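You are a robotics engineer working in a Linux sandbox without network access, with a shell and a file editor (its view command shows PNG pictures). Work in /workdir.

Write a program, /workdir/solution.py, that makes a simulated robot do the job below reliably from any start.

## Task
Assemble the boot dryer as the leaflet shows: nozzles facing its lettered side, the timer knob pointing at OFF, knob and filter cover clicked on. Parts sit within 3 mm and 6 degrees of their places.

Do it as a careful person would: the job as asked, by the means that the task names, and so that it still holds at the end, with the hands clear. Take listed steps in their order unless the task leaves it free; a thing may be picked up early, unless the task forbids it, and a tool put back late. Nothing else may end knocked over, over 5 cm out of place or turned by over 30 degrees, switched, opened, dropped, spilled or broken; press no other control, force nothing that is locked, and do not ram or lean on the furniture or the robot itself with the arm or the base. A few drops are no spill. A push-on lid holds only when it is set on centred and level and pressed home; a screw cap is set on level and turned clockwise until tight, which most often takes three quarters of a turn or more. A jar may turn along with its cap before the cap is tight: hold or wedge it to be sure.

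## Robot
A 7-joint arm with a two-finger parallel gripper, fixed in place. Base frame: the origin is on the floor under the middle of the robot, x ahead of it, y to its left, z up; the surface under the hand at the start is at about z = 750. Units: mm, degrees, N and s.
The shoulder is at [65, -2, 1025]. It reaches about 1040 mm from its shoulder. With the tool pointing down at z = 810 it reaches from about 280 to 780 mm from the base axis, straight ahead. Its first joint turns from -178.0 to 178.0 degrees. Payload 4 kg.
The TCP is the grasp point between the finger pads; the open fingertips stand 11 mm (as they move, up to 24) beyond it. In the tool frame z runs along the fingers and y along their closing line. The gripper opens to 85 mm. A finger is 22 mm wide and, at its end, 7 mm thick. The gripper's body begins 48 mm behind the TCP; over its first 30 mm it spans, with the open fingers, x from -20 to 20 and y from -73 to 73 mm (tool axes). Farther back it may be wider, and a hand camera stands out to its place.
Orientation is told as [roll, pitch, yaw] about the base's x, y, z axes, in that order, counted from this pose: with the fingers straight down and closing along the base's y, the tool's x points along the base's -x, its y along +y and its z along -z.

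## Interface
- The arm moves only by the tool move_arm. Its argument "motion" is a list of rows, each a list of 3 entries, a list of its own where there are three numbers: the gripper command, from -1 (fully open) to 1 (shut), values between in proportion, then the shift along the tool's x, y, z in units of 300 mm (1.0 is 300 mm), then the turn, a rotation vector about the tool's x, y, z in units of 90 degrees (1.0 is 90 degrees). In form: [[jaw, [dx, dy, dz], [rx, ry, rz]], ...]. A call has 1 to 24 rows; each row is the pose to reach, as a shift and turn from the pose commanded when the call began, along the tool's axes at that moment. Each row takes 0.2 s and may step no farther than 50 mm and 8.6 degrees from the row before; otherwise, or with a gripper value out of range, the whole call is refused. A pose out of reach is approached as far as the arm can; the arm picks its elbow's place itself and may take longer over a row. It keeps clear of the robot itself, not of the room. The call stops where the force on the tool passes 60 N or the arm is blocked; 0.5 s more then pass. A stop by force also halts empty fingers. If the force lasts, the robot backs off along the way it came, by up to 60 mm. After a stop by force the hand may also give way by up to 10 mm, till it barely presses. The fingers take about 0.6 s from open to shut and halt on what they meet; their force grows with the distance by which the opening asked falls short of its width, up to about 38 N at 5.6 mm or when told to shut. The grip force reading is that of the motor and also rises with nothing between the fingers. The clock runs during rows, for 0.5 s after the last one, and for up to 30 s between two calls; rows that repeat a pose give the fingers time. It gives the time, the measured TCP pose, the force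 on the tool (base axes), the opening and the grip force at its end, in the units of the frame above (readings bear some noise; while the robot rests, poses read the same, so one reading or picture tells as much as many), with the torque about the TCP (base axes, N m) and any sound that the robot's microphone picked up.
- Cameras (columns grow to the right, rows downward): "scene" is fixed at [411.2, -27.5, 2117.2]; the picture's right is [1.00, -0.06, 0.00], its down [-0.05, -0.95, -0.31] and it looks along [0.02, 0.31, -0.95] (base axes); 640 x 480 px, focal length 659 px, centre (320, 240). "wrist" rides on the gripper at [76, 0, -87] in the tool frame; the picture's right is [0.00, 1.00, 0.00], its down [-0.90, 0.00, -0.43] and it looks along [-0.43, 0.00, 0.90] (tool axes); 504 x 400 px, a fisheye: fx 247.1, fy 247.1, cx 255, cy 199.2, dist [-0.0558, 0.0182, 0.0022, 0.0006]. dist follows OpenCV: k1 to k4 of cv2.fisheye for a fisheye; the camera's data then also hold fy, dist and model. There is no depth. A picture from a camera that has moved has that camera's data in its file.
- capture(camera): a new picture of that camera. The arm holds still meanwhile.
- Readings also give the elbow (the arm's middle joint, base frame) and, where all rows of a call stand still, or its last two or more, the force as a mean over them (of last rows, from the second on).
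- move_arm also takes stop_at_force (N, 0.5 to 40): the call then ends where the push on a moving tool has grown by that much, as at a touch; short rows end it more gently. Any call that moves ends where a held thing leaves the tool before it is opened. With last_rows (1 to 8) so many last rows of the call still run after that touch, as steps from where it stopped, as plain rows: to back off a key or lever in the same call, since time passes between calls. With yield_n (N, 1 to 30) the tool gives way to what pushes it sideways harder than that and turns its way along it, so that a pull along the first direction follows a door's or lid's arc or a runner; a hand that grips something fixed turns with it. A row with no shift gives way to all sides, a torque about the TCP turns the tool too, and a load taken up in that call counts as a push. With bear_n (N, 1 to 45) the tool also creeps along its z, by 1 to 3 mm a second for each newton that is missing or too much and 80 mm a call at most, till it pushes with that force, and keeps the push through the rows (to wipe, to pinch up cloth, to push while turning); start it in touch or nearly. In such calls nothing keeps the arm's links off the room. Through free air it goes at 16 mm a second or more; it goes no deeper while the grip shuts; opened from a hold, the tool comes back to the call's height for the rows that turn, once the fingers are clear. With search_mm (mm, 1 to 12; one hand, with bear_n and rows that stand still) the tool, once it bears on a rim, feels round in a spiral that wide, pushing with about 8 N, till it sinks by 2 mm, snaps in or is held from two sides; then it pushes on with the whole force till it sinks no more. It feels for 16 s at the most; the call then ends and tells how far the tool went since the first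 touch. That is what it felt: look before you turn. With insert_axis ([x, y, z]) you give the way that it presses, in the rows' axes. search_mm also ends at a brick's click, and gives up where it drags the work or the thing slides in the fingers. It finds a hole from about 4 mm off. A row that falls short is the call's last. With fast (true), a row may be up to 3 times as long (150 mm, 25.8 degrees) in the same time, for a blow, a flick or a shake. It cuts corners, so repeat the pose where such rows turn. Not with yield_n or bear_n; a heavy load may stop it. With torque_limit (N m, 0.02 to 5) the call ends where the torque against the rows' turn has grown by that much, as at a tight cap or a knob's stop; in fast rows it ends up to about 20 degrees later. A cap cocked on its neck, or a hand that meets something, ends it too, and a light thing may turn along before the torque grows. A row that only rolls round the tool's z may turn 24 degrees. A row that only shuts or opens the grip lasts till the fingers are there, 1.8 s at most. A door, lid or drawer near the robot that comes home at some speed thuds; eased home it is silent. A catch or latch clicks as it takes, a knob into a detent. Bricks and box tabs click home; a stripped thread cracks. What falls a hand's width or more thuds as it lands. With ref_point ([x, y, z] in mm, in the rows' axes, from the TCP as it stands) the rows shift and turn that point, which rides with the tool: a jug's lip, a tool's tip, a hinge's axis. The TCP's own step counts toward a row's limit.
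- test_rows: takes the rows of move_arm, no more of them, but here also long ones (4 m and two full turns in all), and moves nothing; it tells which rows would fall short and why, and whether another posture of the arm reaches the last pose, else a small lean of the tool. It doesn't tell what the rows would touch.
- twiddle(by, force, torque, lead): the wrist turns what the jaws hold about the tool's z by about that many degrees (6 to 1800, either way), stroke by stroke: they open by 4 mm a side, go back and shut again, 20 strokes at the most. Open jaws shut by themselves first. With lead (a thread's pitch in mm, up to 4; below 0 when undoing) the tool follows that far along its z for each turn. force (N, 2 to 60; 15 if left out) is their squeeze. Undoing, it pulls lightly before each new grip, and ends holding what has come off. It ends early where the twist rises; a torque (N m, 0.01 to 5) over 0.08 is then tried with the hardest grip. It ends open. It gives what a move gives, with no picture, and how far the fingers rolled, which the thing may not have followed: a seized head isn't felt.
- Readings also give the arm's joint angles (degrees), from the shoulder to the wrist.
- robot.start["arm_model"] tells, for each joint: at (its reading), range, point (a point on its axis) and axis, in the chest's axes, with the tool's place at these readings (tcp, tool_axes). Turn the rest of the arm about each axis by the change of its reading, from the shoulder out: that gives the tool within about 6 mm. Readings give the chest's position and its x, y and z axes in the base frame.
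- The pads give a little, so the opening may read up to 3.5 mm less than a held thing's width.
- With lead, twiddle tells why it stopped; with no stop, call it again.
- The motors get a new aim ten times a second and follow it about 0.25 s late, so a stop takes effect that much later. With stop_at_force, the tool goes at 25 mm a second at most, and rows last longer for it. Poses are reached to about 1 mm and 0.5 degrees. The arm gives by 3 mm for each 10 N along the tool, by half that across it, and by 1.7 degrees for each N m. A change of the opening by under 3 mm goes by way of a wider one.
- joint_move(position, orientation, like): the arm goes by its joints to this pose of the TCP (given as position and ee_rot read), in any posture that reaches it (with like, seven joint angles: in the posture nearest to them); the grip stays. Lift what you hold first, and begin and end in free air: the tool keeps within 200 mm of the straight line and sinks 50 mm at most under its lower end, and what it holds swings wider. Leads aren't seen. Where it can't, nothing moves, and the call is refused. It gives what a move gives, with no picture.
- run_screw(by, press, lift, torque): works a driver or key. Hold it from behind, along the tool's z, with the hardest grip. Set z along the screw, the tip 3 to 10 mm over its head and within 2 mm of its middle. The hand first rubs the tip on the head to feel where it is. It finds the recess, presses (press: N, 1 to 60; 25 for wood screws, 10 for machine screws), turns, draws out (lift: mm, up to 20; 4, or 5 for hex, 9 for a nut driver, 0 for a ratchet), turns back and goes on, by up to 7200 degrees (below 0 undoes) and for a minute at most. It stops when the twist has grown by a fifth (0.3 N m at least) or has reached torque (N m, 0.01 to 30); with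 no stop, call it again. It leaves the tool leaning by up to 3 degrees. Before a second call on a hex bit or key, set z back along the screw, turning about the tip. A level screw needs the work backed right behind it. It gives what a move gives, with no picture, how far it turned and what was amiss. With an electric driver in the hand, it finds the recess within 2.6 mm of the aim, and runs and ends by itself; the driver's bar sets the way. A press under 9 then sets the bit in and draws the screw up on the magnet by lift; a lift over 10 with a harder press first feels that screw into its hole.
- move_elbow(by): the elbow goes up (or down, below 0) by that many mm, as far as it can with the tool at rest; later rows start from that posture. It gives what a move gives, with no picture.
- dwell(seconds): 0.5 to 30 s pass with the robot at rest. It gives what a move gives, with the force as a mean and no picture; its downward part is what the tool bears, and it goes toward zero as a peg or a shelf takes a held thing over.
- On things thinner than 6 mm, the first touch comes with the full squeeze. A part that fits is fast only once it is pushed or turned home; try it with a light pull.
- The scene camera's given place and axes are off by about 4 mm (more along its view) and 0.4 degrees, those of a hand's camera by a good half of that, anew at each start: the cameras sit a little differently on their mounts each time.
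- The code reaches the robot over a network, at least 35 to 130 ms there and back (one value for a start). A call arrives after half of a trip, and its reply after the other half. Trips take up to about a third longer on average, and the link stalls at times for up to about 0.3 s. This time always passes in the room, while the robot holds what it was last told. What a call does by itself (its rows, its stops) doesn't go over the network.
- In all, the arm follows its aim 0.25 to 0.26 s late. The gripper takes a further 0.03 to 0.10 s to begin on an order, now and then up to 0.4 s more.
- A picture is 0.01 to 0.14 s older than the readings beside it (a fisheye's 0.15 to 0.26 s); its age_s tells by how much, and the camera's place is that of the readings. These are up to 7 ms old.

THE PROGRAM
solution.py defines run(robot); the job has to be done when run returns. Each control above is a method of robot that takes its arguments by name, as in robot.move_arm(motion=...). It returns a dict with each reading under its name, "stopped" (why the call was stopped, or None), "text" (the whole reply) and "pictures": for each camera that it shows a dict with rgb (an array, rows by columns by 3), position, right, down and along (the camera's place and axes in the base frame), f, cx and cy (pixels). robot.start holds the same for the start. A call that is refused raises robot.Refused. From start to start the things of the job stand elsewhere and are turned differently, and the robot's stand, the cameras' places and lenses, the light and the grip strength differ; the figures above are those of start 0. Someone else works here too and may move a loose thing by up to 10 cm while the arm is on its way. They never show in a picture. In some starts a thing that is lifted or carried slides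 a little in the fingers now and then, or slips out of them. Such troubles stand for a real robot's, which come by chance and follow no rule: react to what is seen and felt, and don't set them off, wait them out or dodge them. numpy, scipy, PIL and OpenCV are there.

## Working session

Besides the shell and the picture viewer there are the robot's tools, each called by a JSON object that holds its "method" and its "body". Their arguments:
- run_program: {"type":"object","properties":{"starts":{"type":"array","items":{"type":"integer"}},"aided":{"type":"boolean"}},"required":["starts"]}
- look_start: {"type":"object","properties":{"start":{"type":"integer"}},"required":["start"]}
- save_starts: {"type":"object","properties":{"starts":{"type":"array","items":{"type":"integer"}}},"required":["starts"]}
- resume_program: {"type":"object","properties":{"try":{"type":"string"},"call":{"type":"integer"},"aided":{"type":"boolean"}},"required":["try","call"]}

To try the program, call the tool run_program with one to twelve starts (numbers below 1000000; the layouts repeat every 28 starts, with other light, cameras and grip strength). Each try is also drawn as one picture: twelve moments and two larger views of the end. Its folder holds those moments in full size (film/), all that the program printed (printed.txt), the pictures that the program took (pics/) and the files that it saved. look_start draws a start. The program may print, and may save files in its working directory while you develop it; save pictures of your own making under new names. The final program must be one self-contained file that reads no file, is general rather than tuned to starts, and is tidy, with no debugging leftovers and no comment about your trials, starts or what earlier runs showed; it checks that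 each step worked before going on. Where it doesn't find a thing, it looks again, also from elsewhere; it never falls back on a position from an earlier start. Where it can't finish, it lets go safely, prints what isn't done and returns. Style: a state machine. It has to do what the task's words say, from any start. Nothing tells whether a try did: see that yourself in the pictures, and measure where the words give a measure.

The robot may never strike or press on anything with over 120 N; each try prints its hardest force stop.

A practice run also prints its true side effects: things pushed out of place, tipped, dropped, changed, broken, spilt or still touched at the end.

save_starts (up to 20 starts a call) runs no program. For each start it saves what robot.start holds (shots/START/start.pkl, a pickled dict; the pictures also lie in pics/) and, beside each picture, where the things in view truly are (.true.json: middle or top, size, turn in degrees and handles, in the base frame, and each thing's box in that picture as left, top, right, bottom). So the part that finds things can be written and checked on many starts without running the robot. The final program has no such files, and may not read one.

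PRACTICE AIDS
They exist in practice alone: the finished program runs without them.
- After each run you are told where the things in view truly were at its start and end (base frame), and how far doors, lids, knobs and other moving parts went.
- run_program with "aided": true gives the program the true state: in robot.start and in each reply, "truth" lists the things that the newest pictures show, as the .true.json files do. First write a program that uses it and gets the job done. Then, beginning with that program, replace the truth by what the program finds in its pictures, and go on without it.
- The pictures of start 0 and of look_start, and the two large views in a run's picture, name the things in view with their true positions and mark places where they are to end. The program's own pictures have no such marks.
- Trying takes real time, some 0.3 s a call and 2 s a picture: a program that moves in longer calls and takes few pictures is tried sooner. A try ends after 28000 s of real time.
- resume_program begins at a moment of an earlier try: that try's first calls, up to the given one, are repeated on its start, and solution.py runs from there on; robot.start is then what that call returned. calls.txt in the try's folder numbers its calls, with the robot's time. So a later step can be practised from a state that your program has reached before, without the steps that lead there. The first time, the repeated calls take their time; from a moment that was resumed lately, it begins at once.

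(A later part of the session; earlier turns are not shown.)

```bash
cd /workdir && cat src/60_arm.py src/65_scene.py
```

```text
# ----------------------------------------------------------------------------
# The arm: what it reaches, and the calls that move it.
# ----------------------------------------------------------------------------

CAMERA_OUTWARD = TOOL_DOWN @ yawed(180)
ROW_SHIFT, ROW_TURN, MOST_ROWS = 45.0, 8.0, 24


class Reach:
    """The arm as shoulder, elbow and wrist, with the elbow up."""

    def __init__(self, start):
        model = start["arm_model"]
        points = np.array(model["point"], float)
        self.shoulder = np.array(start["chest position"]) + (*points[0, :2], points[1, 2])
        self.upper, self.fore = np.linalg.norm(points[[3, 5]] - points[[1, 3]], axis=1)
        self.hand = np.linalg.norm(model["tcp"] - points[5])
        self.longest = self.upper + self.fore - 6
        self.ranges = np.array(model["range"], float) + (3, -3)
        self.ranges[4:] = (-100, 100), (10, self.ranges[5, 1]), self.ranges[6] + (5, -5)

    def wrist(self, tool):
        return tool[..., :3, 3] - self.hand * tool[..., :3, 2]

    def postures(self, tools):
        """For a stack of tool poses: whether the arm can take them, its joint angles, and the elbow's place."""
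        span = self.wrist(tools) - self.shoulder
        distance = np.linalg.norm(span, axis=1)
        length = np.clip(distance, self.upper - self.fore + 1, self.longest)
        raised = np.arccos((self.upper ** 2 + length ** 2 - self.fore ** 2) / (2 * self.upper * length))
        bend = np.degrees(np.arccos((length ** 2 - self.upper ** 2 - self.fore ** 2) / (2 * self.upper * self.fore)))
        swing, pitch = heading(span), np.degrees(np.arccos(span[:, 2] / distance) - raised)
        upper_arm, forearm = (Rotation.from_euler("ZY", np.c_[swing, down], degrees=True) for down in (pitch, pitch + bend))
        hand = forearm.inv().as_matrix() @ tools[:, :3, :3]
        joints = np.c_[swing, pitch, 0 * swing, bend, -heading(hand[:, :, 2]), tilt_of(hand), heading(hand[:, 2])]
        possible = (length == distance) & np.all((joints >= self.ranges[:, 0]) & (joints <= self.ranges[:, 1]), 1)
        return possible, joints, self.shoulder + upper_arm.apply(UP * self.upper)

    def posture(self, tool):
        return tuple(values[0] for values in self.postures(tool[None]))

    def attainable(self, tool):
        """A pose near this one that the arm can take: drawn in or out, and less twisted if need be."""
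        polar = self.polar(tool)
        easy = np.r_[polar[:3], 0, 25, polar[5] / 2]
        for values in np.linspace(polar, easy, 21):
            tool = self.from_polar(*values)
            span = self.wrist(tool) - self.shoulder
            radius = np.hypot(*span[:2])
            farthest = np.sqrt(max((self.longest - 1) ** 2 - span[2] ** 2, 0))
            tool = shifted(tool, np.r_[span[:2], 0] * (min(max(radius, 200), farthest) / radius - 1))
            if self.posture(tool)[0]:
                break
        return tool

    def polar(self, tool):
        """Bearing, distance and height from the shoulder; lean (sideways, outward) and twist."""
        span = tool[:3, 3] - self.shoulder
        local = yawed(-heading(span)) @ tool[:3, :3]
        axis = unit(np.cross(-UP, local[:, 2])) * (180 - tilt_of(local))
        twist = heading(turn(-axis) @ local[:, 0])
        return np.array([heading(span), np.hypot(*span[:2]), tool[2, 3], axis[0], -axis[1], twist])

    def from_polar(self, bearing, distance, height, sideways=0.0, outward=0.0, twist=0.0):
        position = np.r_[self.shoulder[:2], height] + yawed(bearing) @ (distance, 0, 0)
        return pose(position, yawed(bearing) @ turn([sideways, -outward, 0]) @ yawed(twist) @ CAMERA_OUTWARD)

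    def track(self, start, goal, step, via=()):
        """Level poses from start to goal, turning on the way so that the wrist never winds past its stop."""
        first, last = self.polar(start), self.polar(goal)
        corners = np.array([start[:3, 3], *via, goal[:3, 3]]) - self.shoulder
        run = np.r_[0, np.cumsum(flat_distance(corners[1:], corners[:-1]) + 1e-6)]
        bearing, _, _, sideways, outward, twist = last - first
        steps = int(max(run[-1] / step, np.linalg.norm([sideways, outward, bearing + twist]) / (ROW_TURN - 1))) + 1
        places = np.array([np.interp(np.linspace(0, run[-1], steps + 1), run, corners[:, k]) for k in (0, 1)]).T
        return np.array([self.from_polar(heading(place), np.hypot(*place), first[2], *lean)
                         for place, lean in zip(places, np.linspace(first[3:], last[3:], steps + 1))])


def straight(start, goal, step=ROW_SHIFT):
    """Evenly spaced poses after start, up to goal."""
    shift, angle = goal[:3, 3] - start[:3, 3], turn_vector(start[:3, :3].T @ goal[:3, :3])
    steps = int(max(np.linalg.norm(shift) / step, np.linalg.norm(angle) / ROW_TURN)) + 1
    return [pose(start[:3, 3] + shift * k / steps, start[:3, :3] @ turn(angle * k / steps))
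            for k in range(1, steps + 1)]


def backed_off(tool, distance):
    return shifted(tool, -distance * tool[..., :3, 2])


class Arm:
    """Moves the robot. Poses are in the frame in which the wrist camera's place is given."""

    def __init__(self, robot):
        self.robot, self.reading = robot, robot.start
        self.reach = Reach(robot.start)
        self.lens = np.zeros(7)
        self.offset = np.zeros(3)
        self.jaw = -1.0

    @property
    def tool(self):
        rotation = Rotation.from_euler("xyz", self.reading["ee_rot"], degrees=True).as_matrix() @ TOOL_DOWN
        return pose(self.reading["position"] + self.offset, rotation)

    @property
    def opening(self):
        return self.reading["width"]

    @property
    def push(self):
        """The force with which the surroundings hold the tool up."""
        return self.reading["wrist_force"][2]

    def heard(self, *sounds):
        lines = [line for line in self.reading["text"].splitlines() if line.startswith("heard")]
        return any(sound in line for line in lines for sound in sounds)

    def look(self):
        view = View(self.robot.capture(camera="wrist")["pictures"]["wrist"], self.lens, self.opening)
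        self.offset = view.tool[:3, 3] - self.reading["position"]
        return view

    def send(self, poses, **options):
        back = inverse(self.tool)
        rows = [[self.jaw, ((back @ p)[:3, 3] / 300).tolist(), (turn_vector(back @ p) / 90).tolist()] for p in poses]
        self.reading = self.robot.move_arm(motion=rows, **options)
        return not self.reading["stopped"]

    def follow(self, path, step=ROW_SHIFT, **options):
        """Go through the poses and come to rest. False if the arm was stopped or fell short."""
        path = list(path)
        while path:
            rows = []
            while path and len(rows) < MOST_ROWS - 2:
                leg = straight(rows[-1] if rows else self.tool, path[0], step)
                room = MOST_ROWS - 2 - len(rows)
                rows += leg[:room]
                if len(leg) <= room:
                    path.pop(0)
            if not self.send(rows + rows[-1:] * 2, **options):
                return False
            miss = inverse(self.tool) @ rows[-1]
            if np.linalg.norm(miss[:3, 3]) > 12 or np.linalg.norm(turn_vector(miss)) > 4:
                return False
        return True

    def settle(self, goal):
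        """Go to a near pose, and correct until the tool is well within a millimetre of it."""
        for _ in range(3):
            if not self.follow([goal], 10, stop_at_force=8) or flat_distance(self.tool[:3, 3], goal[:3, 3]) < 0.8:
                break

    def feel_down(self, force, radius):
        """Bear down on a rim and feel round until the held thing sinks in."""
        self.send([self.tool] * 4, bear_n=force, search_mm=radius, insert_axis=(-self.tool[2, :3]).tolist())

    def ease_off(self):
        """Rise until the tool hardly presses; the arm gives by 0.3 mm for each newton."""
        if self.push > 2:
            self.follow([shifted(self.tool, 0.3 * self.push * UP)])

    def raise_elbow(self):
        possible, _, elbow = self.reach.posture(self.tool)
        sag = elbow[2] - self.reading["elbow"][2]
        if possible and sag > 30:
            self.reading = self.robot.move_elbow(by=float(sag))

    def mend_posture(self):
        """The elbow and the upper arm's roll drift in long moves. Only for use in free air."""
        self.raise_elbow()
        if abs(self.reading["joint angles"][2]) > 30:
            self.jump(self.tool)

    def set_opening(self, opening):
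        """Takes effect with the next move."""
        self.jaw = float(np.clip(1 - 2 * opening / FULL_OPENING, -1, 1))

    def grip(self, opening, at=None):
        self.set_opening(opening)
        return self.send([self.tool if at is None else at] * 5)

    def jump(self, goal):
        """Go by the joints, into the elbow-up posture."""
        possible, joints, _ = self.reach.posture(goal)
        if not possible:
            return False
        angles = Rotation.from_matrix(goal[:3, :3] @ TOOL_DOWN).as_euler("xyz", degrees=True)
        try:
            self.reading = self.robot.joint_move(position=(goal[:3, 3] - self.offset).tolist(),
                                                 orientation=angles.tolist(), like=joints.tolist())
        except self.robot.Refused:
            return False
        return not self.reading["stopped"]


# ----------------------------------------------------------------------------
# What is known of the table.
# ----------------------------------------------------------------------------

CLUTTER_HEIGHT = 40.0
RELIEF_HALF, RELIEF_CELL = 800.0, 2.0


def disc(radius, cell):
    return cv2.getStructuringElement(cv2.MORPH_ELLIPSE, (2 * int(radius / cell) + 1,) * 2)


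@dataclass
class Scene:
    base: np.ndarray = None
    leaflet: np.ndarray = None
    loose: list = field(default_factory=list)
    filled: list = field(default_factory=list)
    clutter: np.ndarray = field(default_factory=lambda: np.zeros((0, 3)))
    borders: np.ndarray = None      # of the area that the kit stands on, which is surely table

    @property
    def floor(self):
        return self.base[2, 3]

    @property
    def dryer(self):
        return dryer_shape(tuple(self.filled)), self.base

    def bodies(self, without=None):
        leaflet = [] if self.leaflet is None else [(LEAFLET.shape, self.leaflet)]
        return [self.dryer, *leaflet, *(part.body for part in self.loose if part is not without)]

    def place_of(self, seat):
        return self.base @ seat.frame

    def open_seats(self):
        """The empty seats of the first unfinished step."""
        remaining = ([seat for seat in step if seat not in self.filled] for step in STEPS)
        return next((seats for seats in remaining if seats), [])

    def missing(self, kind):
        needed = sum(seat.kind is kind for seat in SEATS if seat not in self.filled)
        return needed - sum(part.kind is kind for part in self.loose)

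    def on_deck(self, point):
        return bool(np.all(np.abs(apply(inverse(self.base), point)[:2]) < DECK_HALF + 5))

    def inside(self, points):
        """How far the points lie within the kit's area."""
        return -np.max(points[..., :2] @ self.borders[:, :2].T + self.borders[:, 2], -1)

    def is_clutter(self, point):
        return np.sum(flat_distance(self.clutter, point) < 12) > 15

    def has_room_for(self, part):
        """Whether a part could be there, given the other parts."""
        return all(flat_distance(part.centre, other.centre) > 30 for other in self.loose)

    def add(self, part):
        self.loose.append(part)
        self.clutter = self.clutter[flat_distance(self.clutter, part.centre) > part.kind.shape.radius]

    def set_aside(self, part):
        """Treat something that was taken for a part as clutter."""
        self.loose.remove(part)
        self.clutter = np.vstack([self.clutter, apply(part.frame, part.kind.shape.cloud)])

    def note_obstacle(self, tool, opening):
        tips = [(0, side * (opening / 2 + 4), tip_length(opening)) for side in (-1, 1)]
        self.clutter = np.vstack([self.clutter, apply(tool, tips)])

    def map_table(self, table):
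        """Note the kit's area, and the things on the table that are no part of the kit."""
        fixed = [apply(frame, shape.corners) for shape, frame in self.bodies()[:len(self.bodies()) - len(self.loose)]]
        self.borders = ConvexHull(np.vstack([*fixed, *(part.centre for part in self.loose)])[:, :2]).equations
        covered = np.zeros(table.times_seen.shape, np.uint8)
        for part in self.loose:
            cells = (apply(part.frame, part.kind.shape.corners) - table.points[0, 0])[:, :2] / CELL
            cv2.fillConvexPoly(covered, cv2.convexHull(cells.round().astype(np.int32)), 1)
        bare, covered = table.bare(), cv2.dilate(covered, disc(14, CELL)) > 0
        labels = cv2.connectedComponents(cv2.erode(np.uint8(bare), disc(4, CELL)))[1]
        near_base = (flat_distance(table.points, self.base[:3, 3]) < 200) & (labels > 0)
        top = np.uint8(labels == np.bincount(labels[near_base], minlength=2)[1:].argmax() + 1)
        outline = cv2.fillConvexPoly(np.zeros_like(top), cv2.convexHull(cv2.findNonZero(top)), 1) > 0
        strange = np.uint8(outline & ~bare & ~covered & (table.times_seen > 1))
        self.clutter = table.points[cv2.morphologyEx(strange, cv2.MORPH_OPEN, disc(8, CELL)) > 0] + CLUTTER_HEIGHT * UP


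class Relief:
    """How high things stand on the table, on a grid."""

    def __init__(self, scene, points):
        self.floor, self.corner = scene.floor, scene.base[:2, 3] - RELIEF_HALF
        self.heights = np.zeros((int(2 * RELIEF_HALF / RELIEF_CELL),) * 2, np.float32)
        np.maximum.at(self.heights, self.cells(points), points[:, 2] - self.floor)
        self.heights = cv2.morphologyEx(self.heights, cv2.MORPH_CLOSE, disc(6, RELIEF_CELL))
        self._grown = {}

    def cells(self, points):
        index = np.clip((points[..., :2] - self.corner) / RELIEF_CELL, 0, len(self.heights) - 1).astype(np.int32)
        return index[..., 1], index[..., 0]

    def shortfall(self, points, margin):
        """How far each set of points would have to rise to clear everything by the margin."""
        if margin not in self._grown:
            raised = np.where(self.heights > 0, self.heights + np.float32(0.7 * margin), np.float32(2.5))
            self._grown[margin] = cv2.dilate(raised, disc(margin, RELIEF_CELL)) + np.float32(self.floor)
        return (self._grown[margin][self.cells(points)] - points[..., 2]).max(-1)

    def room(self, points):
        """The distance from each point to the nearest thing."""
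        return cv2.distanceTransform(np.uint8(self.heights == 0), cv2.DIST_L2, 5)[self.cells(points)] * RELIEF_CELL
```

```bash
cd /workdir && cat src/70_plan.py
```

```text
# ----------------------------------------------------------------------------
# Planning: grasps, places to put a part, and ways between them.
# ----------------------------------------------------------------------------

LEAST_GAP = 4
GAP_COSTS = ((16, 0.3), (12, 0.6), (8, 1.2), (LEAST_GAP, 4.0))     # for having less than that gap
STOPOVER_COST = 5.0
MOST_LEAN = 72.0
PARTS_TOP = 100.0       # no loose part stands taller
SURVEY_HEIGHT = 315.0   # of the TCP over the table; clears the leaflets
CARRYING_GAP = 30.0     # under a carried part: it has not far to fall, and room to slide
LOOK_HEIGHT = 15.0      # above a seat's hover height, for the first look at it
WITHDRAWAL = 60.0       # of the open hand from a part that it has let go
SPINS = np.array([pose(rotation=yawed(angle)) for angle in range(0, 360, 15)])
NO_WAY = np.inf


@lru_cache(maxsize=32)
def hand_points(opening):
    """Points on the surface of the hand."""
    points = []
    for boxes, spacing in ((finger_boxes(opening)[:-2], 12), (finger_boxes(opening)[-2:] + HOUSING_BOXES, 24)):
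        for low, high in boxes:
            ticks = [np.linspace(a, b, int((b - a) / spacing) + 2) for a, b in zip(low, high)]
            grid = np.array(list(itertools.product(*ticks)))
            points.append(grid[np.any((grid == low) | (grid == high), 1)])
    return np.vstack(points)


def hand_gap(tool, opening, points):
    """The distance from the hand to the nearest of the points."""
    low, high = np.array(finger_boxes(opening) + HOUSING_BOXES, float).transpose(1, 0, 2)[:, :, None]
    local = apply(inverse(tool), points)
    return np.linalg.norm(np.maximum(np.maximum(low - local, local - high), 0), axis=-1).min()


@dataclass
class Grasps:
    """Tool poses in a part's frame. Those of one family differ only by a turn about the part's axis."""
    tools: np.ndarray
    costs: np.ndarray
    families: np.ndarray

    def best_kin(self, costs):
        """For each grasp, the index of the cheapest one in its family."""
        order = np.lexsort((costs, self.families))
        return order[np.searchsorted(self.families[order], self.families)]


@lru_cache(maxsize=None)
def grasps_of(kind):
    """The grasps with the pads flat on the part's sides."""
    def fits(tool):
        return (hand_gap(tool, kind.width + 6, kind.shape.cloud) > 0.5 and
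                all(hand_gap(backed_off(tool, back), kind.width + 12, kind.shape.cloud) > 2.5 for back in (20, 40)))

    found = []
    for (rank, hold), lean in itertools.product(enumerate(kind.holds), range(-180, 180, 10)):
        section = pose((0, -hold.ahead, hold.height), turn([hold.tilt, 0, 0]))
        tools = backed_off(section @ SPINS @ pose(rotation=turn([0, lean, 0]) @ TOOL_DOWN),
                           tip_length(kind.width) - hold.overshoot)
        if kind is NOZZLE:
            found += [([tool], 0.6 * rank) for tool in (tools if hold.round else tools[6::12]) if fits(tool)]
        elif fits(tools[0]):
            found.append((tools, 0.6 * rank))
    rows = [(tool, cost, family) for family, (tools, cost) in enumerate(found) for tool in tools]
    return Grasps(*map(np.array, zip(*rows)))


def hover_height(seat):
    return (seat.hover if seat else 5) + LOOK_HEIGHT


@dataclass
class Transfer:
    """A plan to take a part to a seat, or to a place on the table if seat is None."""
    part: Thing
    grip: np.ndarray        # the part's pose in the tool frame
    opening: float          # of the fingers as they come down around it
    goal: np.ndarray        # the part's pose in its place
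    seat: Seat
    cost: float

    @property
    def pick(self):
        return self.part.frame @ inverse(self.grip)

    @property
    def release(self):
        return self.goal @ inverse(self.grip)

    @property
    def hover(self):
        return shifted(self.release, hover_height(self.seat) * UP)


class Planner:
    """Plans the handling of one part (or none) among the other things as they stand now."""

    def __init__(self, reach, scene, part=None):
        self.reach, self.scene, self.part = reach, scene, part
        points = np.vstack([apply(frame, shape.cloud) for shape, frame in scene.bodies(part)])
        self.known, self.all = Relief(scene, points), Relief(scene, np.vstack([points, scene.clutter]))

    # ---- costs of stacks of tool poses -------------------------------------

    def arm_points(self, tools, opening):
        """Points on the hand and on the underside of the forearm."""
        wrists, elbows = self.reach.wrist(tools), self.reach.postures(tools)[2]
        axis = np.linspace(wrists, (wrists + elbows) / 2, 5, axis=1)
        underside = np.vstack([ring(55, 0, sides=8), ring(40, -40, sides=8), ring(0, -55, sides=1)])
        forearm = (axis[:, :, None] + underside).reshape(len(tools), -1, 3)
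        return np.hstack([apply(tools, hand_points(round(opening))), forearm])

    def strain(self, tools):
        """The cost of poses by their lean and by how near they take the arm to its limits."""
        possible, joints, _ = self.reach.postures(tools)
        lean, bend, twist = 180 - tilt_of(tools), joints[:, 3], np.abs(joints[:, 6])
        costs = ((lean / 30) ** 2 + 2 * np.maximum(-tools[:, 2, 0], 0) + ramp(bend, 35, 15) + ramp(bend, 130, 142)
                 + 0.2 * (twist / 180) ** 2 + ramp(twist, 140, 170))
        for nearby in (backed_off(tools, 70), shifted(tools, 45 * UP)):
            possible &= self.reach.postures(nearby)[0]
        return np.where(possible & (lean < MOST_LEAN), costs, NO_WAY)

    def handling(self, tools, opening):
        """The cost of coming to these poses, or of leaving them, along the fingers."""
        costs = self.strain(tools)
        tight = np.flatnonzero(costs < NO_WAY)
        if len(tight):
            points = np.hstack([self.arm_points(backed_off(tools[tight], back), opening) for back in (0, 30, 65)])
            for relief, (gap, cost) in zip((self.all,) * len(GAP_COSTS) + (self.known,), (*GAP_COSTS, (LEAST_GAP, NO_WAY))):
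                short = relief.shortfall(points, gap) > 0
                tight, points = tight[short], points[short]
                costs[tight] += cost
        return costs

    def let_go_heights(self, tools):
        """How far above its place the part has to be let go, so that the fingers stay clear."""
        points = apply(tools, hand_points(round(self.part.kind.width + 12)))
        return np.maximum(self.known.shortfall(points, LEAST_GAP) + 0.01, 0)

    def placing(self, tools, seat, most_fall):
        """The cost of putting the part down with these poses."""
        costs = self.strain(tools)
        fair = np.flatnonzero(costs < NO_WAY)
        heights = self.let_go_heights(tools[fair]) if most_fall else np.zeros(len(fair))
        costs[fair] = self.handling(shifted(tools[fair], np.minimum(heights, most_fall)[:, None] * UP),
                                    self.part.kind.width + 12) + heights / (10 if seat else 2)
        return costs

    def seating(self, grasps, seat):
        """For each grasp, the cost of seating the part and the tool's pose for it."""
        tools = self.scene.place_of(seat) @ grasps.tools
        costs = self.placing(tools, seat, 0 if seat.kind.clicks else seat.depth - 7)
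        kin = slice(None) if seat.kind.directed else grasps.best_kin(costs)
        return costs[kin], tools[kin]

    def picking(self, frame):
        """For each of the part's grasps, the cost of taking it so and the opening to come with."""
        grasps = grasps_of(self.part.kind)
        openings = np.minimum(self.part.kind.width + np.array([24, 12]), FULL_OPENING)
        costs = np.array([self.handling(frame @ grasps.tools, opening) + k for k, opening in enumerate(openings)])
        return costs.min(0) + grasps.costs, openings[costs.argmin(0)]

    # ---- ways to the seat --------------------------------------------------

    def table_grid(self, spacing, inside):
        ticks = span(RELIEF_HALF, spacing)
        places = self.scene.base[:3, 3] + [(x, y, 0) for x in ticks for y in ticks]
        return places[self.scene.inside(places) > inside]

    @cached_property
    def spots(self):
        """Free places on the table: where the part is, and the roomiest ones near it."""
        part, places = self.part, self.table_grid(15, 25)
        room = self.all.room(places)
        merit = np.minimum(room, 120) - 0.1 * flat_distance(places, part.centre)
        fallen = not part.upright and self.all.room(part.centre) > part.kind.shape.radius + 8
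        chosen = [part.centre] if fallen and self.scene.inside(part.centre) > 0 else []
        for k in np.argsort(-merit):
            if len(chosen) < 8 and room[k] > part.kind.shape.radius + 15 and all(
                    flat_distance(places[k], other) > 70 for other in chosen):
                chosen.append(places[k])
        return chosen

    @cached_property
    def stopovers(self):
        """Resting poses of the part at the free places."""
        part, kind = self.part, self.part.kind
        rotations = list(SPINS[:None if kind is NOZZLE else 1, :3, :3])
        if not part.upright:
            lying = max(kind.rests, key=lambda rest: rest[2] @ part.frame[2, :3]) if kind is NOZZLE else ON_SIDE
            rotations += list(SPINS[::2, :3, :3] @ lying)
        return [Thing(kind, resting_pose(kind, rotation, spot, self.scene.floor))
                for spot in self.spots for rotation in rotations]

    def setting_down(self, grasps, most_fall=0):
        """For each stopover and grasp, the cost of that pose, and the best grasp of the same family."""
        costs = np.array([self.placing(stop.frame @ grasps.tools, None, most_fall) for stop in self.stopovers])
        return costs, np.array([grasps.best_kin(row) for row in costs])

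    def costs_onward(self, seat):
        """For each stopover, the cost of the way from there to the seat."""
        grasps = grasps_of(self.part.kind)
        costs, kin = self.setting_down(grasps)
        seating = self.seating(grasps, seat)[0]
        seating = np.array([seating[grasps.best_kin(seating)] + (0 if stop.ready else NO_WAY) for stop in self.stopovers])
        onward = np.full(len(costs), NO_WAY)
        for _ in range(2):
            by_table = (np.take_along_axis(costs, kin, 1) + onward[:, None]).min(0)
            onward = (costs + grasps.costs + np.minimum(seating, by_table)).min(1) + STOPOVER_COST
        return onward

    def to_seat(self, grasps, picking, openings, seat):
        """The best transfer straight to the seat; its cost is NO_WAY if there is none."""
        costs, tools = self.seating(grasps, seat)
        k = np.argmin(costs + picking)
        grip = inverse(grasps.tools[k])
        return Transfer(self.part, grip, openings[k], tools[k] @ grip, seat, costs[k] + picking[k])

    def to_table(self, grasps, picking, openings, onward, most_fall=0):
        """The best transfer to a stopover, given the cost of going on from each."""
        costs, kin = self.setting_down(grasps, most_fall)
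        ways = np.array([flat_distance(stop.centre, self.part.centre) / 300 for stop in self.stopovers])
        costs = np.take_along_axis(costs, kin, 1) + picking + (onward + ways)[:, None]
        stop, k = np.unravel_index(costs.argmin(), costs.shape)
        grip = inverse(grasps.tools[k])
        release = self.stopovers[stop].frame @ grasps.tools[kin[stop, k]]
        return Transfer(self.part, grip, openings[k], release @ grip, None, costs[stop, k])

    def direct(self, seat):
        picking, openings = self.picking(self.part.frame)
        way = flat_distance(self.part.centre, self.scene.place_of(seat)[:3, 3]) / 300
        return self.to_seat(grasps_of(self.part.kind), picking + (way if self.part.ready else NO_WAY), openings, seat)

    def indirect(self, seat):
        return self.to_table(grasps_of(self.part.kind), *self.picking(self.part.frame), self.costs_onward(seat))

    def out_of_the_way(self, place):
        """A transfer that clears the part away from a place."""
        onward = [NO_WAY if flat_distance(stop.centre, place) < 150 else 3 * (not stop.upright) for stop in self.stopovers]
        return self.to_table(grasps_of(self.part.kind), *self.picking(self.part.frame), np.array(onward))

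    def as_held(self, move, seat):
        """The best way on for a part that is already in the hand: to the seat if one is given, or to the table."""
        spins = SPINS[:1 if self.part.kind is NOZZLE else None]
        grasps = Grasps(spins @ inverse(move.grip), None, np.zeros(len(spins), int))
        picking, openings = np.r_[0, np.full(len(spins) - 1, NO_WAY)], [move.opening] * len(spins)
        if seat:
            return self.to_seat(grasps, picking, openings, seat)
        onward = np.array([8.0 * (not stop.upright) for stop in self.stopovers])
        return self.to_table(grasps, picking, openings, onward, 15)

    # ---- ways through the air ----------------------------------------------

    def standoff(self, tool):
        """The pose behind a grasp from which the hand looks, clear above the loose parts."""
        rise = self.scene.floor + PARTS_TOP + 12 - apply(tool, hand_points(FULL_OPENING))[:, 2].min()
        choices = (backed_off(tool, back) for back in np.linspace(np.clip(rise / -tool[2, 2], 70, 125), 70, 4))
        return next((choice for choice in choices if self.reach.posture(choice)[0]), backed_off(tool, 70))

    def lift(self, tools, opening, grip=None):
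        """How far the poses must rise: a load stays low, an empty hand above all loose parts."""
        points = self.arm_points(tools, opening)
        if grip is None:
            height = PARTS_TOP + 35
        else:
            height, points = CARRYING_GAP, np.hstack([points, apply(tools @ grip, self.part.kind.shape.cloud[::3])])
        return np.maximum(self.all.shortfall(points, 18) + 12, self.scene.floor + height - points[..., 2].min(1))

    def cleared(self, tool, opening, grip=None):
        """A pose near this one that is attainable and clear of everything."""
        for _ in range(3):
            tool = self.reach.attainable(shifted(tool, max(self.lift(tool[None], opening, grip)[0], 0) * UP))
        return tool

    def viewpoints(self, target, distance, styles):
        """Free tool poses that look at target, one for each (sideways lean, outward lean, twist)."""
        bearing = heading(target - self.reach.shoulder)
        aim = CAMERA_IN_TOOL[:3, 3] + turn([0, -14, 0]) @ UP * distance
        for style in styles:
            rotation = self.reach.from_polar(bearing, 0, 0, *style)[:3, :3]
            tool = pose(target - rotation @ aim, rotation)
            if self.scene.borders is not None and self.scene.inside(tool[:3, 3]) < -120:
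                tool[2, 3] = max(tool[2, 3], self.scene.floor + SURVEY_HEIGHT)
            yield self.cleared(self.reach.attainable(tool), FULL_OPENING)

    def route(self, start, goal, opening, step, grip=None):
        """Poses that rise from start and lead to above goal. A load goes where a fall would do least harm."""
        def way(via):
            tools = self.reach.track(start, goal, step, via)
            heights = np.r_[start[2, 3], start[2, 3] + self.lift(tools, opening, grip), goal[2, 3]]
            heights = np.max([heights[:-2], heights[1:-1], heights[2:]], 0)
            run = np.cumsum(np.r_[0, flat_distance(tools[1:, :3, 3], tools[:-1, :3, 3]) + 5])
            tools[:, 2, 3] = np.max(heights - np.abs(run - run[:, None]), 1)
            harm = 1 + 20 * ~self.reach.postures(tools)[0] + (tools[:, 2, 3] - min(start[2, 3], goal[2, 3])) / 40
            if grip is not None:
                places = apply(tools @ grip, self.part.kind.shape.centre[None])[:, 0]
                harm *= 1 + ramp(self.scene.inside(places), 50, -50) + (self.all.heights[self.all.cells(places)] > 0)
            return np.trapezoid(harm, run), tools

        detours = [] if self.scene.borders is None else self.table_grid(150 if grip is None else 60, 0)
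        length = flat_distance(start[:3, 3], goal[:3, 3])
        ways = [way([place]) for place in detours
                if flat_distance(start[:3, 3], place) + flat_distance(place, goal[:3, 3]) < 1.5 * length + 50]
        tools = min([way([]), *ways], key=lambda option: option[0])[1]
        possible = self.reach.postures(tools)[0]
        return [tool if fine else self.cleared(tool, opening, grip) for tool, fine in zip(tools, possible)]


def plan_next(reach, scene, parts, seat):
    """The next transfer towards filling the seat with one of the parts, or None."""
    def cheapest(moves):
        return min((move for move in moves if move.cost < NO_WAY), key=lambda move: move.cost, default=None)

    planners = [Planner(reach, scene, part) for part in parts]
    moves = [planner.direct(seat) for planner in planners]
    if min(move.cost for move in moves) > STOPOVER_COST + 2:
        moves += [planner.indirect(seat) for planner in planners if planner.spots]
    if cheapest(moves):
        return cheapest(moves)
    place = parts[0].centre
    neighbours = [other for other in scene.loose if 0 < flat_distance(other.centre, place) < 150]
    for other in sorted(neighbours, key=lambda other: flat_distance(other.centre, place)):
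        planner = Planner(reach, scene, other)
        if planner.spots and (move := cheapest([planner.out_of_the_way(place)])):
            return move
    return None
```

```bash
cd /workdir && cat src/80_job.py; cat exp/shim.py
```

```text
# ----------------------------------------------------------------------------
# The job, as a state machine. Each state is a method that returns the next state.
# ----------------------------------------------------------------------------

TABLE_HEIGHT = 750.0
SURVEY_HALF = 520.0
CONVINCING, DOUBTFUL = 0.48, 0.27
AIM_TOLERANCE = 3.0
MOST_SETBACKS = 12              # for one seat


class State(Enum):
    UNFOLD = auto()
    FIND_BASE = auto()
    SURVEY = auto()
    CHOOSE = auto()
    SEARCH = auto()
    FIND_DRYER = auto()
    APPROACH = auto()
    GRASP = auto()
    CARRY = auto()
    ALIGN = auto()
    LOWER = auto()
    TURN = auto()
    RELEASE = auto()
    INSPECT = auto()
    REVIEW = auto()
    GIVE_UP = auto()
    WITHDRAW = auto()
    DONE = auto()


class Assembly:
    def __init__(self, robot):
        self.arm, self.scene = Arm(robot), Scene()
        self.reach = self.arm.reach
        self.move = None
        self.holding = False
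        self.views = []
        self.hints = []
        self.setbacks = 0
        self.reviews = 0

    def run(self):
        state = State.UNFOLD
        while state is not State.DONE:
            try:
                state = getattr(self, state.name.lower())()
            except self.arm.robot.Refused as refusal:
                ending = state in (State.GIVE_UP, State.WITHDRAW)
                state = State.DONE if ending else self.setback(f"a call was refused: {refusal}", State.GIVE_UP)

    # ---- helpers -----------------------------------------------------------

    def setback(self, what, then):
        print(f"Setback: {what}.")
        self.setbacks += 1
        return then if self.setbacks <= MOST_SETBACKS else State.GIVE_UP

    def planner(self):
        return Planner(self.reach, self.scene, self.move.part if self.holding else None)

    def travel(self, goal):
        opening = self.move.part.kind.width if self.holding else FULL_OPENING * (1 - self.arm.jaw) / 2
        route = self.planner().route(self.arm.tool, goal, opening, self.move.grip if self.holding else None)
        if route is None or not self.arm.follow(route[0]):
            return False
        self.arm.mend_posture()
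        return self.arm.follow(route[1])

    def look_at(self, target, distance, styles):
        views = []
        if not self.holding:
            self.arm.set_opening(FULL_OPENING)
        for tool in self.planner().viewpoints(target, distance, styles):
            if self.travel(tool):
                views.append(self.arm.look())
        return views

    def look_from_above(self, *polar):
        goal = self.reach.attainable(self.reach.from_polar(*polar))
        if not self.arm.follow(self.reach.sweep(self.arm.tool, goal)):
            self.arm.jump(goal)
        self.arm.mend_posture()
        return self.arm.look()

    def adopt(self, views, middle, half, rests):
        """Add missing parts that the views show; note doubtful ones as places to look at."""
        scene = self.scene
        for kind in (NOZZLE, COVER, EXTENSION, TUBE, FILTER, KNOB):
            if scene.missing(kind) <= 0:
                continue
            found = find_parts(views, kind, kind.rests[:rests], middle, half, scene.floor, scene.bodies(), 12)
            for score, part in sorted(found, key=lambda f: flat_distance(f[1].centre, middle) / 2000 - f[0]):
                if scene.missing(kind) > 0 and score > DOUBTFUL and scene.has_room_for(part):
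                    if score > CONVINCING:
                        scene.loose.append(part)
                    else:
                        self.hints.append(part.centre)

    def lose(self, part, *places):
        self.scene.loose.remove(part)
        self.hints += [*places, part.centre]

    def parts_in_place(self, view, focus):
        """Check the loose parts around focus against a new picture, and forget those that have gone."""
        scene, unchanged = self.scene, True
        for part in [part for part in scene.loose if flat_distance(part.centre, focus) < 190]:
            if self.holding and part is self.move.part:
                continue
            frame, score, seen = refit([view], part, scene.bodies(part) + self.held_bodies(view))
            if seen > 0.6 and score < DOUBTFUL:
                print(f"The {part.kind.name} is no longer where it was.")
                self.lose(part)
                unchanged = False
        return unchanged

    def held_bodies(self, view):
        return [(self.move.part.kind.shape, view.tool @ self.move.grip)] if self.holding else []

    def dryer_in_place(self, view, about=None):
        """Check the dryer against a new picture; with about, also refine its pose around that point."""
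        scene = self.scene
        others = scene.bodies(self.move.part if self.holding else None)[1:] + self.held_bodies(view)
        pivot = scene.base if about is None else pose(about)
        frame = fit([view], scene.dryer, pivot, [3, 3, 0, 0, 0, 1], others)
        score, seen = quality([view], (scene.dryer[0], frame), others)
        if about is not None and score > CONVINCING and seen > 0.4:
            self.move.goal = frame @ inverse(scene.base) @ self.move.goal
            scene.base = frame
        return score > DOUBTFUL or seen < 0.4

    def still_holding(self):
        if self.arm.opening > self.move.part.kind.width - 8:
            return True
        self.holding = False
        self.lose(self.move.part, np.r_[self.arm.tool[:2, 3], self.scene.floor])
        return False

    def dropped(self):
        return self.setback(f"the {self.move.part.kind.name} slipped out of the fingers", State.CHOOSE)

    def back_away(self, distance=WITHDRAWAL):
        self.arm.follow([self.reach.attainable(backed_off(self.arm.tool, distance))])

    def seated_pose(self, views, seat, others):
        """The pose of the part in a seat, or None if the views do not show it there."""
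        kind, frame = seat.kind, self.scene.base @ seat.frame
        if kind is NOZZLE:
            frame = scan(views, kind.shape, turned_about(frame, frame[:3, 3], span(40, 5)), 0, 2, others)[0]
        frame = fit(views, (kind.shape, frame), frame, [0.6, 0.6, 0.6, 0.3, 0.3, 5 * (kind is NOZZLE)], others)
        score, seen = quality(views, (kind.shape, frame), others)
        if score < DOUBTFUL and seen > 0.5:
            return None
        aims = [pointer_heading(view, frame) for view in views] if kind is KNOB else []
        aims = [wrap(aim + 90) for aim in aims if aim is not None]
        return frame @ pose(rotation=yawed(np.median(aims))) if aims else frame

    def verdict(self, views, seat):
        """Whether the seat holds its part the right way round; if not, the part counts as loose."""
        scene = self.scene
        frame = self.seated_pose(views, seat, scene.bodies())
        if frame is None:
            self.hints = [apply(scene.base, seat.frame[:3, 3])]
            return f"the {seat.kind.name} is not in its seat"
        askew = wrap(heading(frame[:, 0]) - heading(scene.base[:, 0]))
        if seat.kind.directed and abs(askew) > AIM_TOLERANCE:
            scene.loose.append(Thing(seat.kind, frame))
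            return f"the {seat.kind.name} is turned by {askew:.0f} degrees"
        return None

    # ---- states ------------------------------------------------------------

    def unfold(self):
        """Rise above everything on the table and turn the camera outward."""
        arm = self.arm
        arm.look()
        arm.follow([shifted(arm.tool, max(TABLE_HEIGHT + SURVEY_HEIGHT + 60 - arm.tool[2, 3], 0) * UP)])
        bearing = self.reach.polar(arm.tool)[0]
        for distance in (450, 400, 500):
            if arm.jump(self.reach.from_polar(bearing, distance, TABLE_HEIGHT + SURVEY_HEIGHT + 50, 0, 30)):
                break
        return State.FIND_BASE

    def find_base(self):
        bearing = self.reach.polar(self.arm.tool)[0]
        for outward, change in itertools.product((30, 45), (0, 35, -35, -70, 70, 105, -105)):
            view = self.look_from_above(np.clip(bearing + change, -165, 165), 450, TABLE_HEIGHT + SURVEY_HEIGHT + 30,
                                        0, outward)
            self.scene.base = find_base([view], TABLE_HEIGHT)
            if self.scene.base is not None:
                return State.SURVEY
        return self.setback("the base was not found", State.GIVE_UP)

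    def survey(self):
        """Look all round the base, calibrate the camera on it, and map the table."""
        scene, lens = self.scene, self.arm.lens
        bearing, distance = self.reach.polar(scene.base @ pose(rotation=TOOL_DOWN))[:2]
        aside, height = np.degrees(220 / distance), scene.floor + SURVEY_HEIGHT
        views = [self.look_from_above(bearing + side * aside, reach, height, 0, outward, twist)
                 for side, reach, outward, twist in (
                     (0, distance - 80, 15, 100), (1, distance - 120, 25, 0), (1.2, 330, 15, 0), (-1.2, 330, 15, 0),
                     (-1, distance - 120, 25, 0), (0, distance - 80, 15, -100), (0, distance - 150, 25, 0))]
        base = find_base(views[-1:], scene.floor)
        if base is None:
            return self.setback("the base is no longer where it was", State.FIND_BASE)

        def calibrate(frame, pictures):
            return fit(pictures, (BASE.shape, frame), frame, [20, 20, 10, 0, 0, 10], reaches=(5, 3, 2, 1.5, 1.5),
                       lens_slack=[3, 3, 3, 0.4, 0.4, 0.4, 0.5])

        scene.base = calibrate(base, views)
        scene.leaflet = find_leaflet([views[k] for k in (0, 1, 4, 5)], scene.base)
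        scene.base = calibrate(scene.base, views + self.look_at(
            apply(scene.base, (0, 0, DECK_HEIGHT)), 230, ((0, 30, 0), (20, 10, 120), (-20, 10, -120))))
        if quality(views, scene.dryer)[0] < 0.6:
            lens[:] = 0
            return self.setback("the pictures of the base do not agree", State.SURVEY)
        self.adopt(views, scene.base[:3, 3], SURVEY_HALF, 1)
        scene.map_table(TableMap(views, scene.base[:3, 3], SURVEY_HALF, scene.floor, scene.bodies()[:2]))
        return State.CHOOSE

    def choose(self):
        """Pick the next seat in the leaflet's order, and a part and a grasp for it."""
        scene, seats = self.scene, self.scene.open_seats()
        if not seats:
            return State.REVIEW
        kind = seats[0].kind
        parts = [part for part in scene.loose if part.kind is kind]
        if not parts or self.hints and any(scene.missing(other) > 0 for other in PART_KINDS):
            return State.SEARCH

        def remoteness(point):
            return flat_distance(point, self.reach.shoulder)

        def place(seat):
            return apply(scene.base, seat.frame[:3, 3])

        in_the_way = [part for part in parts if scene.on_deck(part.centre)]
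        if in_the_way:
            parts, seat = in_the_way[:1], min(seats, key=lambda s: flat_distance(place(s), in_the_way[0].centre))
        else:
            parts, seat = sorted(parts, key=lambda p: -remoteness(p.centre)), max(seats, key=lambda s: remoteness(place(s)))
        self.move = plan_next(self.reach, scene, parts, [seat])
        if self.move is None:
            return self.setback(f"there is no way to take the {kind.name} to its place", State.GIVE_UP)
        return State.APPROACH

    def search(self):
        """Look for missing parts: first where they were last seen, then all round the base."""
        scene = self.scene
        around = [apply(scene.base, yawed(angle) @ (radius, 0, 0))
                  for radius in (230, 430) for angle in range(0, 360, 45)]
        if self.hints:
            around.sort(key=lambda place: flat_distance(place, self.hints[0]))
        visited = []
        while any(scene.missing(kind) > 0 for kind in PART_KINDS) and (self.hints or around):
            target = np.r_[(self.hints or around).pop(0)[:2], scene.floor]
            if 200 < flat_distance(target, self.reach.shoulder) < 1000 and all(flat_distance(target, v) > 50 for v in visited):
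                visited.append(target)
                views = self.look_at(target, 320, ((0, 25, 0), (15, 10, 100), (-15, 10, -100)))
                if views:
                    if not self.dryer_in_place(views[0]):
                        return State.FIND_DRYER
                    self.parts_in_place(views[0], target)
                    self.adopt(views, target, 260, None)
        self.hints = []
        kind = scene.open_seats()[0].kind
        if all(part.kind is not kind for part in scene.loose):
            return self.setback(f"the {kind.name} was not found", State.GIVE_UP)
        return State.CHOOSE

    def find_dryer(self):
        scene = self.scene
        for distance, styles in ((380, ((0, 25, 0), (0, 15, 100))), (450, ((0, 35, 0), (0, 15, -100)))):
            views = self.look_at(apply(scene.base, (0, 0, DECK_HEIGHT)), distance, styles)
            frame = find_dryer(views, scene.dryer, [b for view in views for b in self.held_bodies(view)])
            if frame is not None:
                if self.holding and self.move.seat:
                    self.move.goal = frame @ inverse(scene.base) @ self.move.goal
                scene.base = frame
                return self.setback("the dryer had to be found again", State.CARRY if self.holding else State.CHOOSE)
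        return self.setback("the dryer was not found again", State.GIVE_UP)

    def approach(self):
        """Go to just behind the grasp and check the part and its neighbours from there."""
        move, part, scene = self.move, self.move.part, self.scene
        self.arm.set_opening(move.opening)
        if not self.travel(self.planner().standoff(move.pick)):
            self.back_away()
            return self.setback(f"the way to the {part.kind.name} is blocked", State.CHOOSE)
        view = self.arm.look()
        if not self.dryer_in_place(view):
            return State.FIND_DRYER
        if not self.parts_in_place(view, part.centre):
            return self.setback("things have moved", State.CHOOSE)
        planned, self.views = part.frame, [view]
        part.frame = refit(self.views, part, scene.bodies(part))[0]
        if part.kind in (KNOB, COVER):
            part.frame = right_way_round(view, part)
        if part.kind is KNOB and part.upright:
            aim = pointer_heading(view, part.frame)
            if aim is None:
                scene.set_aside(part)
                self.hints = [scene.base[:3, 3]]
                return self.setback("this red thing has no pointer", State.CHOOSE)
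            part.frame = part.frame @ pose(rotation=yawed(aim + 90))
        change = inverse(planned) @ part.frame
        if np.linalg.norm(change[:3, 3]) > 5 or np.linalg.norm(turn_vector(change)) > 5:
            return State.CHOOSE
        return State.GRASP

    def grasp(self):
        arm, move, part = self.arm, self.move, self.move.part
        if not arm.follow([move.pick], 10, stop_at_force=6):
            self.scene.note_obstacle(arm.tool, move.opening)
            self.back_away()
            return self.setback(f"the fingers met something beside the {part.kind.name}", State.CHOOSE)
        view = arm.look()
        others = self.scene.bodies(part)
        part.frame = refit(self.views + [view], part, others)[0]
        if quality([view], part.body, others)[0] < DOUBTFUL:
            self.back_away()
            self.lose(part)
            return self.setback(f"the {part.kind.name} is not between the fingers", State.CHOOSE)
        if np.linalg.norm(move.pick[:3, 3] - arm.tool[:3, 3]) > 1.2:
            arm.follow([move.pick], 3, stop_at_force=6)
        arm.grip(0)
        if abs(arm.opening - part.kind.width) > 5:
            arm.grip(move.opening)
            self.back_away()
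            self.lose(part)
            return self.setback(f"the fingers did not close on the {part.kind.name} as they should", State.CHOOSE)
        grip = inverse(arm.tool) @ part.frame
        grip[1, 3] = move.grip[1, 3]
        move.grip, self.holding = grip, True
        self.views = [arm.look()]
        in_its_seat = move.seat and np.linalg.norm(part.frame[:3, 3] - move.goal[:3, 3]) < 3 and part.upright
        return State.TURN if in_its_seat else State.CARRY

    def carry(self):
        move = self.move
        if move.seat and self.travel(self.planner().sighting(move)):
            if not self.dryer_in_place(self.arm.look(), move.goal[:3, 3]):
                return State.FIND_DRYER
        arrived = self.arm.opening > move.part.kind.width - 8 and self.travel(move.hover)
        if not self.still_holding():
            return self.dropped()
        if not arrived:
            self.arm.follow([self.reach.attainable(shifted(self.arm.tool, 40 * UP))])
            return self.setback("the way to the place is blocked", State.CARRY)
        return State.ALIGN

    def align(self):
        """Measure the part in the hand and its place in one picture, and bring the one over the other."""
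        arm, move, kind = self.arm, self.move, self.move.part.kind
        for _ in range(4):
            view = arm.look()
            move.grip = measure_grip(view, kind, move.grip)[0]
            if move.seat:
                self.dryer_in_place(view, move.goal[:3, 3])
            if self.planner().place_cost(kind, move.release, move.seat) == NO_WAY:
                return self.replace()
            off = inverse(move.hover) @ arm.tool
            if np.linalg.norm(off[:3, 3]) < 2.5 and np.linalg.norm(turn_vector(off)) < 2.5:
                return State.LOWER
            arm.follow([move.hover])
            if not self.still_holding():
                return self.dropped()
        return State.LOWER

    def replace(self):
        """Find another way to put down a part that the hand no longer holds as planned."""
        move, planner = self.move, self.planner()
        choices = [planner.seat_targets([move.seat])] if move.seat else []
        for targets in (*choices, *([(stopover.frame, None)] for stopover in planner.stopovers)):
            cost, tool, seat = planner.best_place(move.part.kind, move.grip, targets)
            if tool is not None:
                move.goal, move.seat = tool @ move.grip, seat
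                return self.setback(f"the {move.part.kind.name} has shifted in the fingers", State.CARRY)
        return self.setback(f"the {move.part.kind.name} cannot be put down as it is held", State.GIVE_UP)

    def lower(self):
        """Feel the part down into its seat, or onto the table."""
        arm, move, kind, seat = self.arm, self.move, self.move.part.kind, self.move.seat
        end = shifted(move.release, (self.planner().let_go_height(kind, move.release, seat) or 0) * UP)
        arm.settle(shifted(move.release, (seat.hover if seat else 5) * UP))
        if not self.still_holding():
            return self.dropped()

        def remaining():
            return arm.tool[2, 3] - end[2, 3]

        arm.follow([shifted(end, -1.5 * UP)], 1.5, stop_at_force=5)
        if seat and remaining() > 3 + 2 * kind.clicks:
            arm.feel_down(8, 5)
        if seat and kind.clicks and remaining() < 6:
            clicked = arm.heard("snap", "click")
            for force in (14, 20, 26):
                if not clicked:
                    arm.follow([shifted(arm.tool, -(0.3 * force + 1) * UP)], 1, stop_at_force=force - max(arm.push, 0))
                    clicked = arm.heard("snap", "click")
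            home = clicked
        else:
            home = remaining() < 3
        if not self.still_holding():
            return self.dropped()
        if home or not seat:
            return State.RELEASE
        arm.follow([move.hover], 10)
        return self.setback(f"the {kind.name} did not go home", State.ALIGN) if self.still_holding() else self.dropped()

    def turn(self):
        """Turn a seated part about its axis to where it should point."""
        move = self.move
        angle = wrap(heading(move.goal[:, 0]) - heading(move.part.frame[:, 0]))
        steps = np.linspace(0, angle, int(abs(angle) / 3) + 2)[1:]
        self.arm.follow(turned_about(self.arm.tool, move.part.frame[:3, 3], steps), torque_limit=0.5)
        return State.RELEASE

    def release(self):
        arm, move = self.arm, self.move
        move.part.frame = arm.tool @ move.grip
        arm.ease_off()
        arm.grip(move.part.kind.width + 12)
        self.holding = False
        self.back_away()
        return State.INSPECT

    def inspect(self):
        move, part, scene = self.move, self.move.part, self.scene
        view = self.arm.look()
        if move.seat is None:
            part.frame = move.goal
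            part.frame = refit([view], part, scene.bodies(part))[0]
            self.setbacks += 1
            return State.CHOOSE if self.setbacks <= MOST_SETBACKS else State.GIVE_UP
        scene.loose.remove(part)
        fault = self.verdict([view], move.seat)
        if fault:
            return self.setback(fault, State.CHOOSE)
        scene.filled.append(move.seat)
        self.setbacks = 0
        print(f"Fitted: {part.kind.name} ({len(scene.filled)} of {len(SEATS)}).")
        return State.CHOOSE

    def review(self):
        """Look the finished dryer over from two sides."""
        scene = self.scene
        self.reviews += 1
        views = self.look_at(apply(scene.base, (0, 0, 130)), 280, ((0, 35, 0), (15, 15, 100), (-15, 15, -100)))
        if views and not self.dryer_in_place(views[0]):
            return State.FIND_DRYER
        for seat in reversed(SEATS):
            if seat.kind in (NOZZLE, KNOB, COVER):
                scene.filled.remove(seat)
                fault = self.verdict(views, seat)
                if fault:
                    return self.setback(fault, State.CHOOSE if self.reviews < 4 else State.GIVE_UP)
                scene.filled.append(seat)
        print("The boot dryer is assembled.")
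        return State.WITHDRAW

    def give_up(self):
        """Set down what the hand holds, and tell what is left."""
        arm, scene = self.arm, self.scene
        if self.holding:
            spots = self.planner().spots
            if spots:
                self.travel(self.reach.attainable(pose((*spots[0][:2], scene.floor + 150), arm.tool[:3, :3])))
            arm.follow([shifted(arm.tool, (scene.floor - arm.tool[2, 3]) * UP)], 3, stop_at_force=4)
            arm.ease_off()
            arm.grip(self.move.part.kind.width + 12)
            self.holding = False
            self.back_away()
        print("Not done: " + ", ".join(seat.kind.name for seat in SEATS if seat not in scene.filled) + ".")
        return State.WITHDRAW

    def withdraw(self):
        if self.scene.base is not None:
            bearing = heading(self.scene.base[:3, 3] - self.reach.shoulder)
            self.travel(self.reach.from_polar(bearing, 380, self.scene.floor + SURVEY_HEIGHT + 50, 0, 20))
        return State.DONE


def run(robot):
    Assembly(robot).run()


# ---- development shim ----
import pickle as _pk, time as _time, traceback as _tb
_NAMES={'grey air tube':TUBE,'orange nozzle':NOZZLE,'teal extension tube':EXTENSION,'black odour filter':FILTER,'blue filter cover':COVER,'red timer knob':KNOB}
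class _Rec:
    def __init__(s,robot):
        s._r=robot; s.start=robot.start; s.Refused=robot.Refused; s.log=[('start',None,robot.start,None)]; s.job=None; s.truth=None; s.state=None
    def __getattr__(s,name):
        def call(**kw):
            r=getattr(s._r,name)(**kw); j=s.job
            ctx=dict(state=s.state)
            if name=='capture':
                s.truth=r.get('truth')
                ctx.update(lens=j.arm.lens.copy(),width=j.arm.opening,base=j.scene.base,leaflet=j.scene.leaflet,filled=[SEATS.index(x) for x in j.scene.filled],loose=[(PART_KINDS.index(p.kind),p.frame) for p in j.scene.loose],holding=j.holding,
                           move=j.move and dict(kind=PART_KINDS.index(j.move.part.kind),frame=j.move.part.frame,grip=j.move.grip,goal=j.move.goal,seat=j.move.seat and SEATS.index(j.move.seat)))
            else:
                extra=[l for l in r['text'].split('\n') if l.split(':')[0] not in('clock','position','ee_rot','wrist_force','wrist_torque','width','gripper_force','joint angles','elbow','chest position','chest axes','mean force') and not l.startswith('joints allow') and l.strip()]
                extra=[l.split(';')[0].replace('the force on the tool changed by as much as was asked','touch').replace('the tool went since the first touch','went').replace('it sank and bears again, or is held from two sides','sank').replace('stopped in row','stop') for l in extra]
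                m=j.move; ctx.update(aim=m and m.release,offset=j.arm.offset)
                if extra or r['stopped']:
                    print('      #%d'%len(s.log),s.state,name if name!='move_arm' else '',*[k[0]+'%.0f'%v for k,v in kw.items() if k in('stop_at_force','bear_n')],'Fz%.0f'%r['wrist_force'][2],*extra,
                          np.round(r['position']+j.arm.offset-m.release[:3,3],1) if m and s.state=='lower' else '')
            s.log.append((name,kw,r,ctx)); return r
        return call
def _true_err(rec,kind,frame):
    T=[t for t in rec.truth or [] if _NAMES.get(t['name']) is kind]
    if not T: return ''
    c=apply(frame,(0,-9.5,41.5) if kind is NOZZLE else (0,0,kind.shape.centre[2]))
    t=min(T,key=lambda t:np.linalg.norm(c-t['centre']))
    return 'err %s yaw %s tilt %.1f/%s'%(np.round(c-t['centre'],1),'%.0f'%wrap(heading(frame[:,0])-t['yaw']) if kind.directed else '-',tilt_of(frame),t['tilt'])
def run(robot):
    np.set_printoptions(suppress=True,linewidth=200)
    rec=_Rec(robot); job=rec.job=Assembly(rec); G=globals()
    def traced(name):
        f=getattr(job,name)
        def g():
            rec.state=name; t=_time.process_time(); r=f(); dt=_time.process_time()-t; m=job.move
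            if name=='survey': print('   lens',job.arm.lens.round(2),'base',job.scene.base[:3,3].round(1),round(heading(job.scene.base[:,0]),1),'leaflet',job.scene.leaflet is not None,'parts',len(job.scene.loose),'spots',len(job.scene.free_spots),'clutter',len(job.scene.clutter))
            if name=='choose' and r is State.APPROACH: print('   plan',m.part.kind.name,m.part.centre.round(),'tilt %.0f'%tilt_of(m.part.frame),'->',m.seat.at if m.seat else m.goal[:3,3].round(),'cost %.1f lean %.0f/%.0f'%(m.cost,180-tilt_of(m.pick),180-tilt_of(m.release)),'open',m.opening,'#%d'%len(rec.log))
            if dt>6 or name in('search','find_dryer','give_up','turn','review'): print('   ',name,'->',r.name,'%.0fs cpu'%dt,'#%d'%len(rec.log))
            return r
        setattr(job,name,g)
    for st in State:
        if st is not State.DONE: traced(st.name.lower())
    mg=measure_grip
    def _mg(view,kind,grip):
        T=[t for t in rec.truth or [] if _NAMES.get(t['name']) is kind]; cen=(0,-9.5,41.5) if kind is NOZZLE else (0,0,kind.shape.centre[2]); c=apply(view.tool@grip,cen)
        t=min(T,key=lambda t:np.linalg.norm(c-t['centre'])) if T else None
        if t and (np.linalg.norm(c-t['centre'])>5 or abs(tilt_of(view.tool@grip)-t['tilt'])>2.5):
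            d=view.tool[:3,:3].T@(t['centre']-c); print('      SLID',d.round(1),_true_err(rec,kind,view.tool@grip),'#%d'%(len(rec.log)-1))
            if np.linalg.norm(d)>5: return shifted(grip,d*(1,0,1)),1
        return grip,1
    G['measure_grip']=_mg
    import builtins; out=open('details.txt','w'); G['print']=lambda *a: None if str(a[0]).startswith('Fitted') else builtins.print(*a,file=out,flush=True)
    try: job.run()
    except Exception: builtins.print(_tb.format_exc()[-400:]); print(_tb.format_exc())
    finally:
        G['measure_grip']=mg
        _pk.dump(rec.log,open('log.pkl','wb'))
    G['print']=builtins.print
    print('filled',len(job.scene.filled),'clock',job.arm.reading['clock'],'cpu %.0f'%_time.process_time())
```

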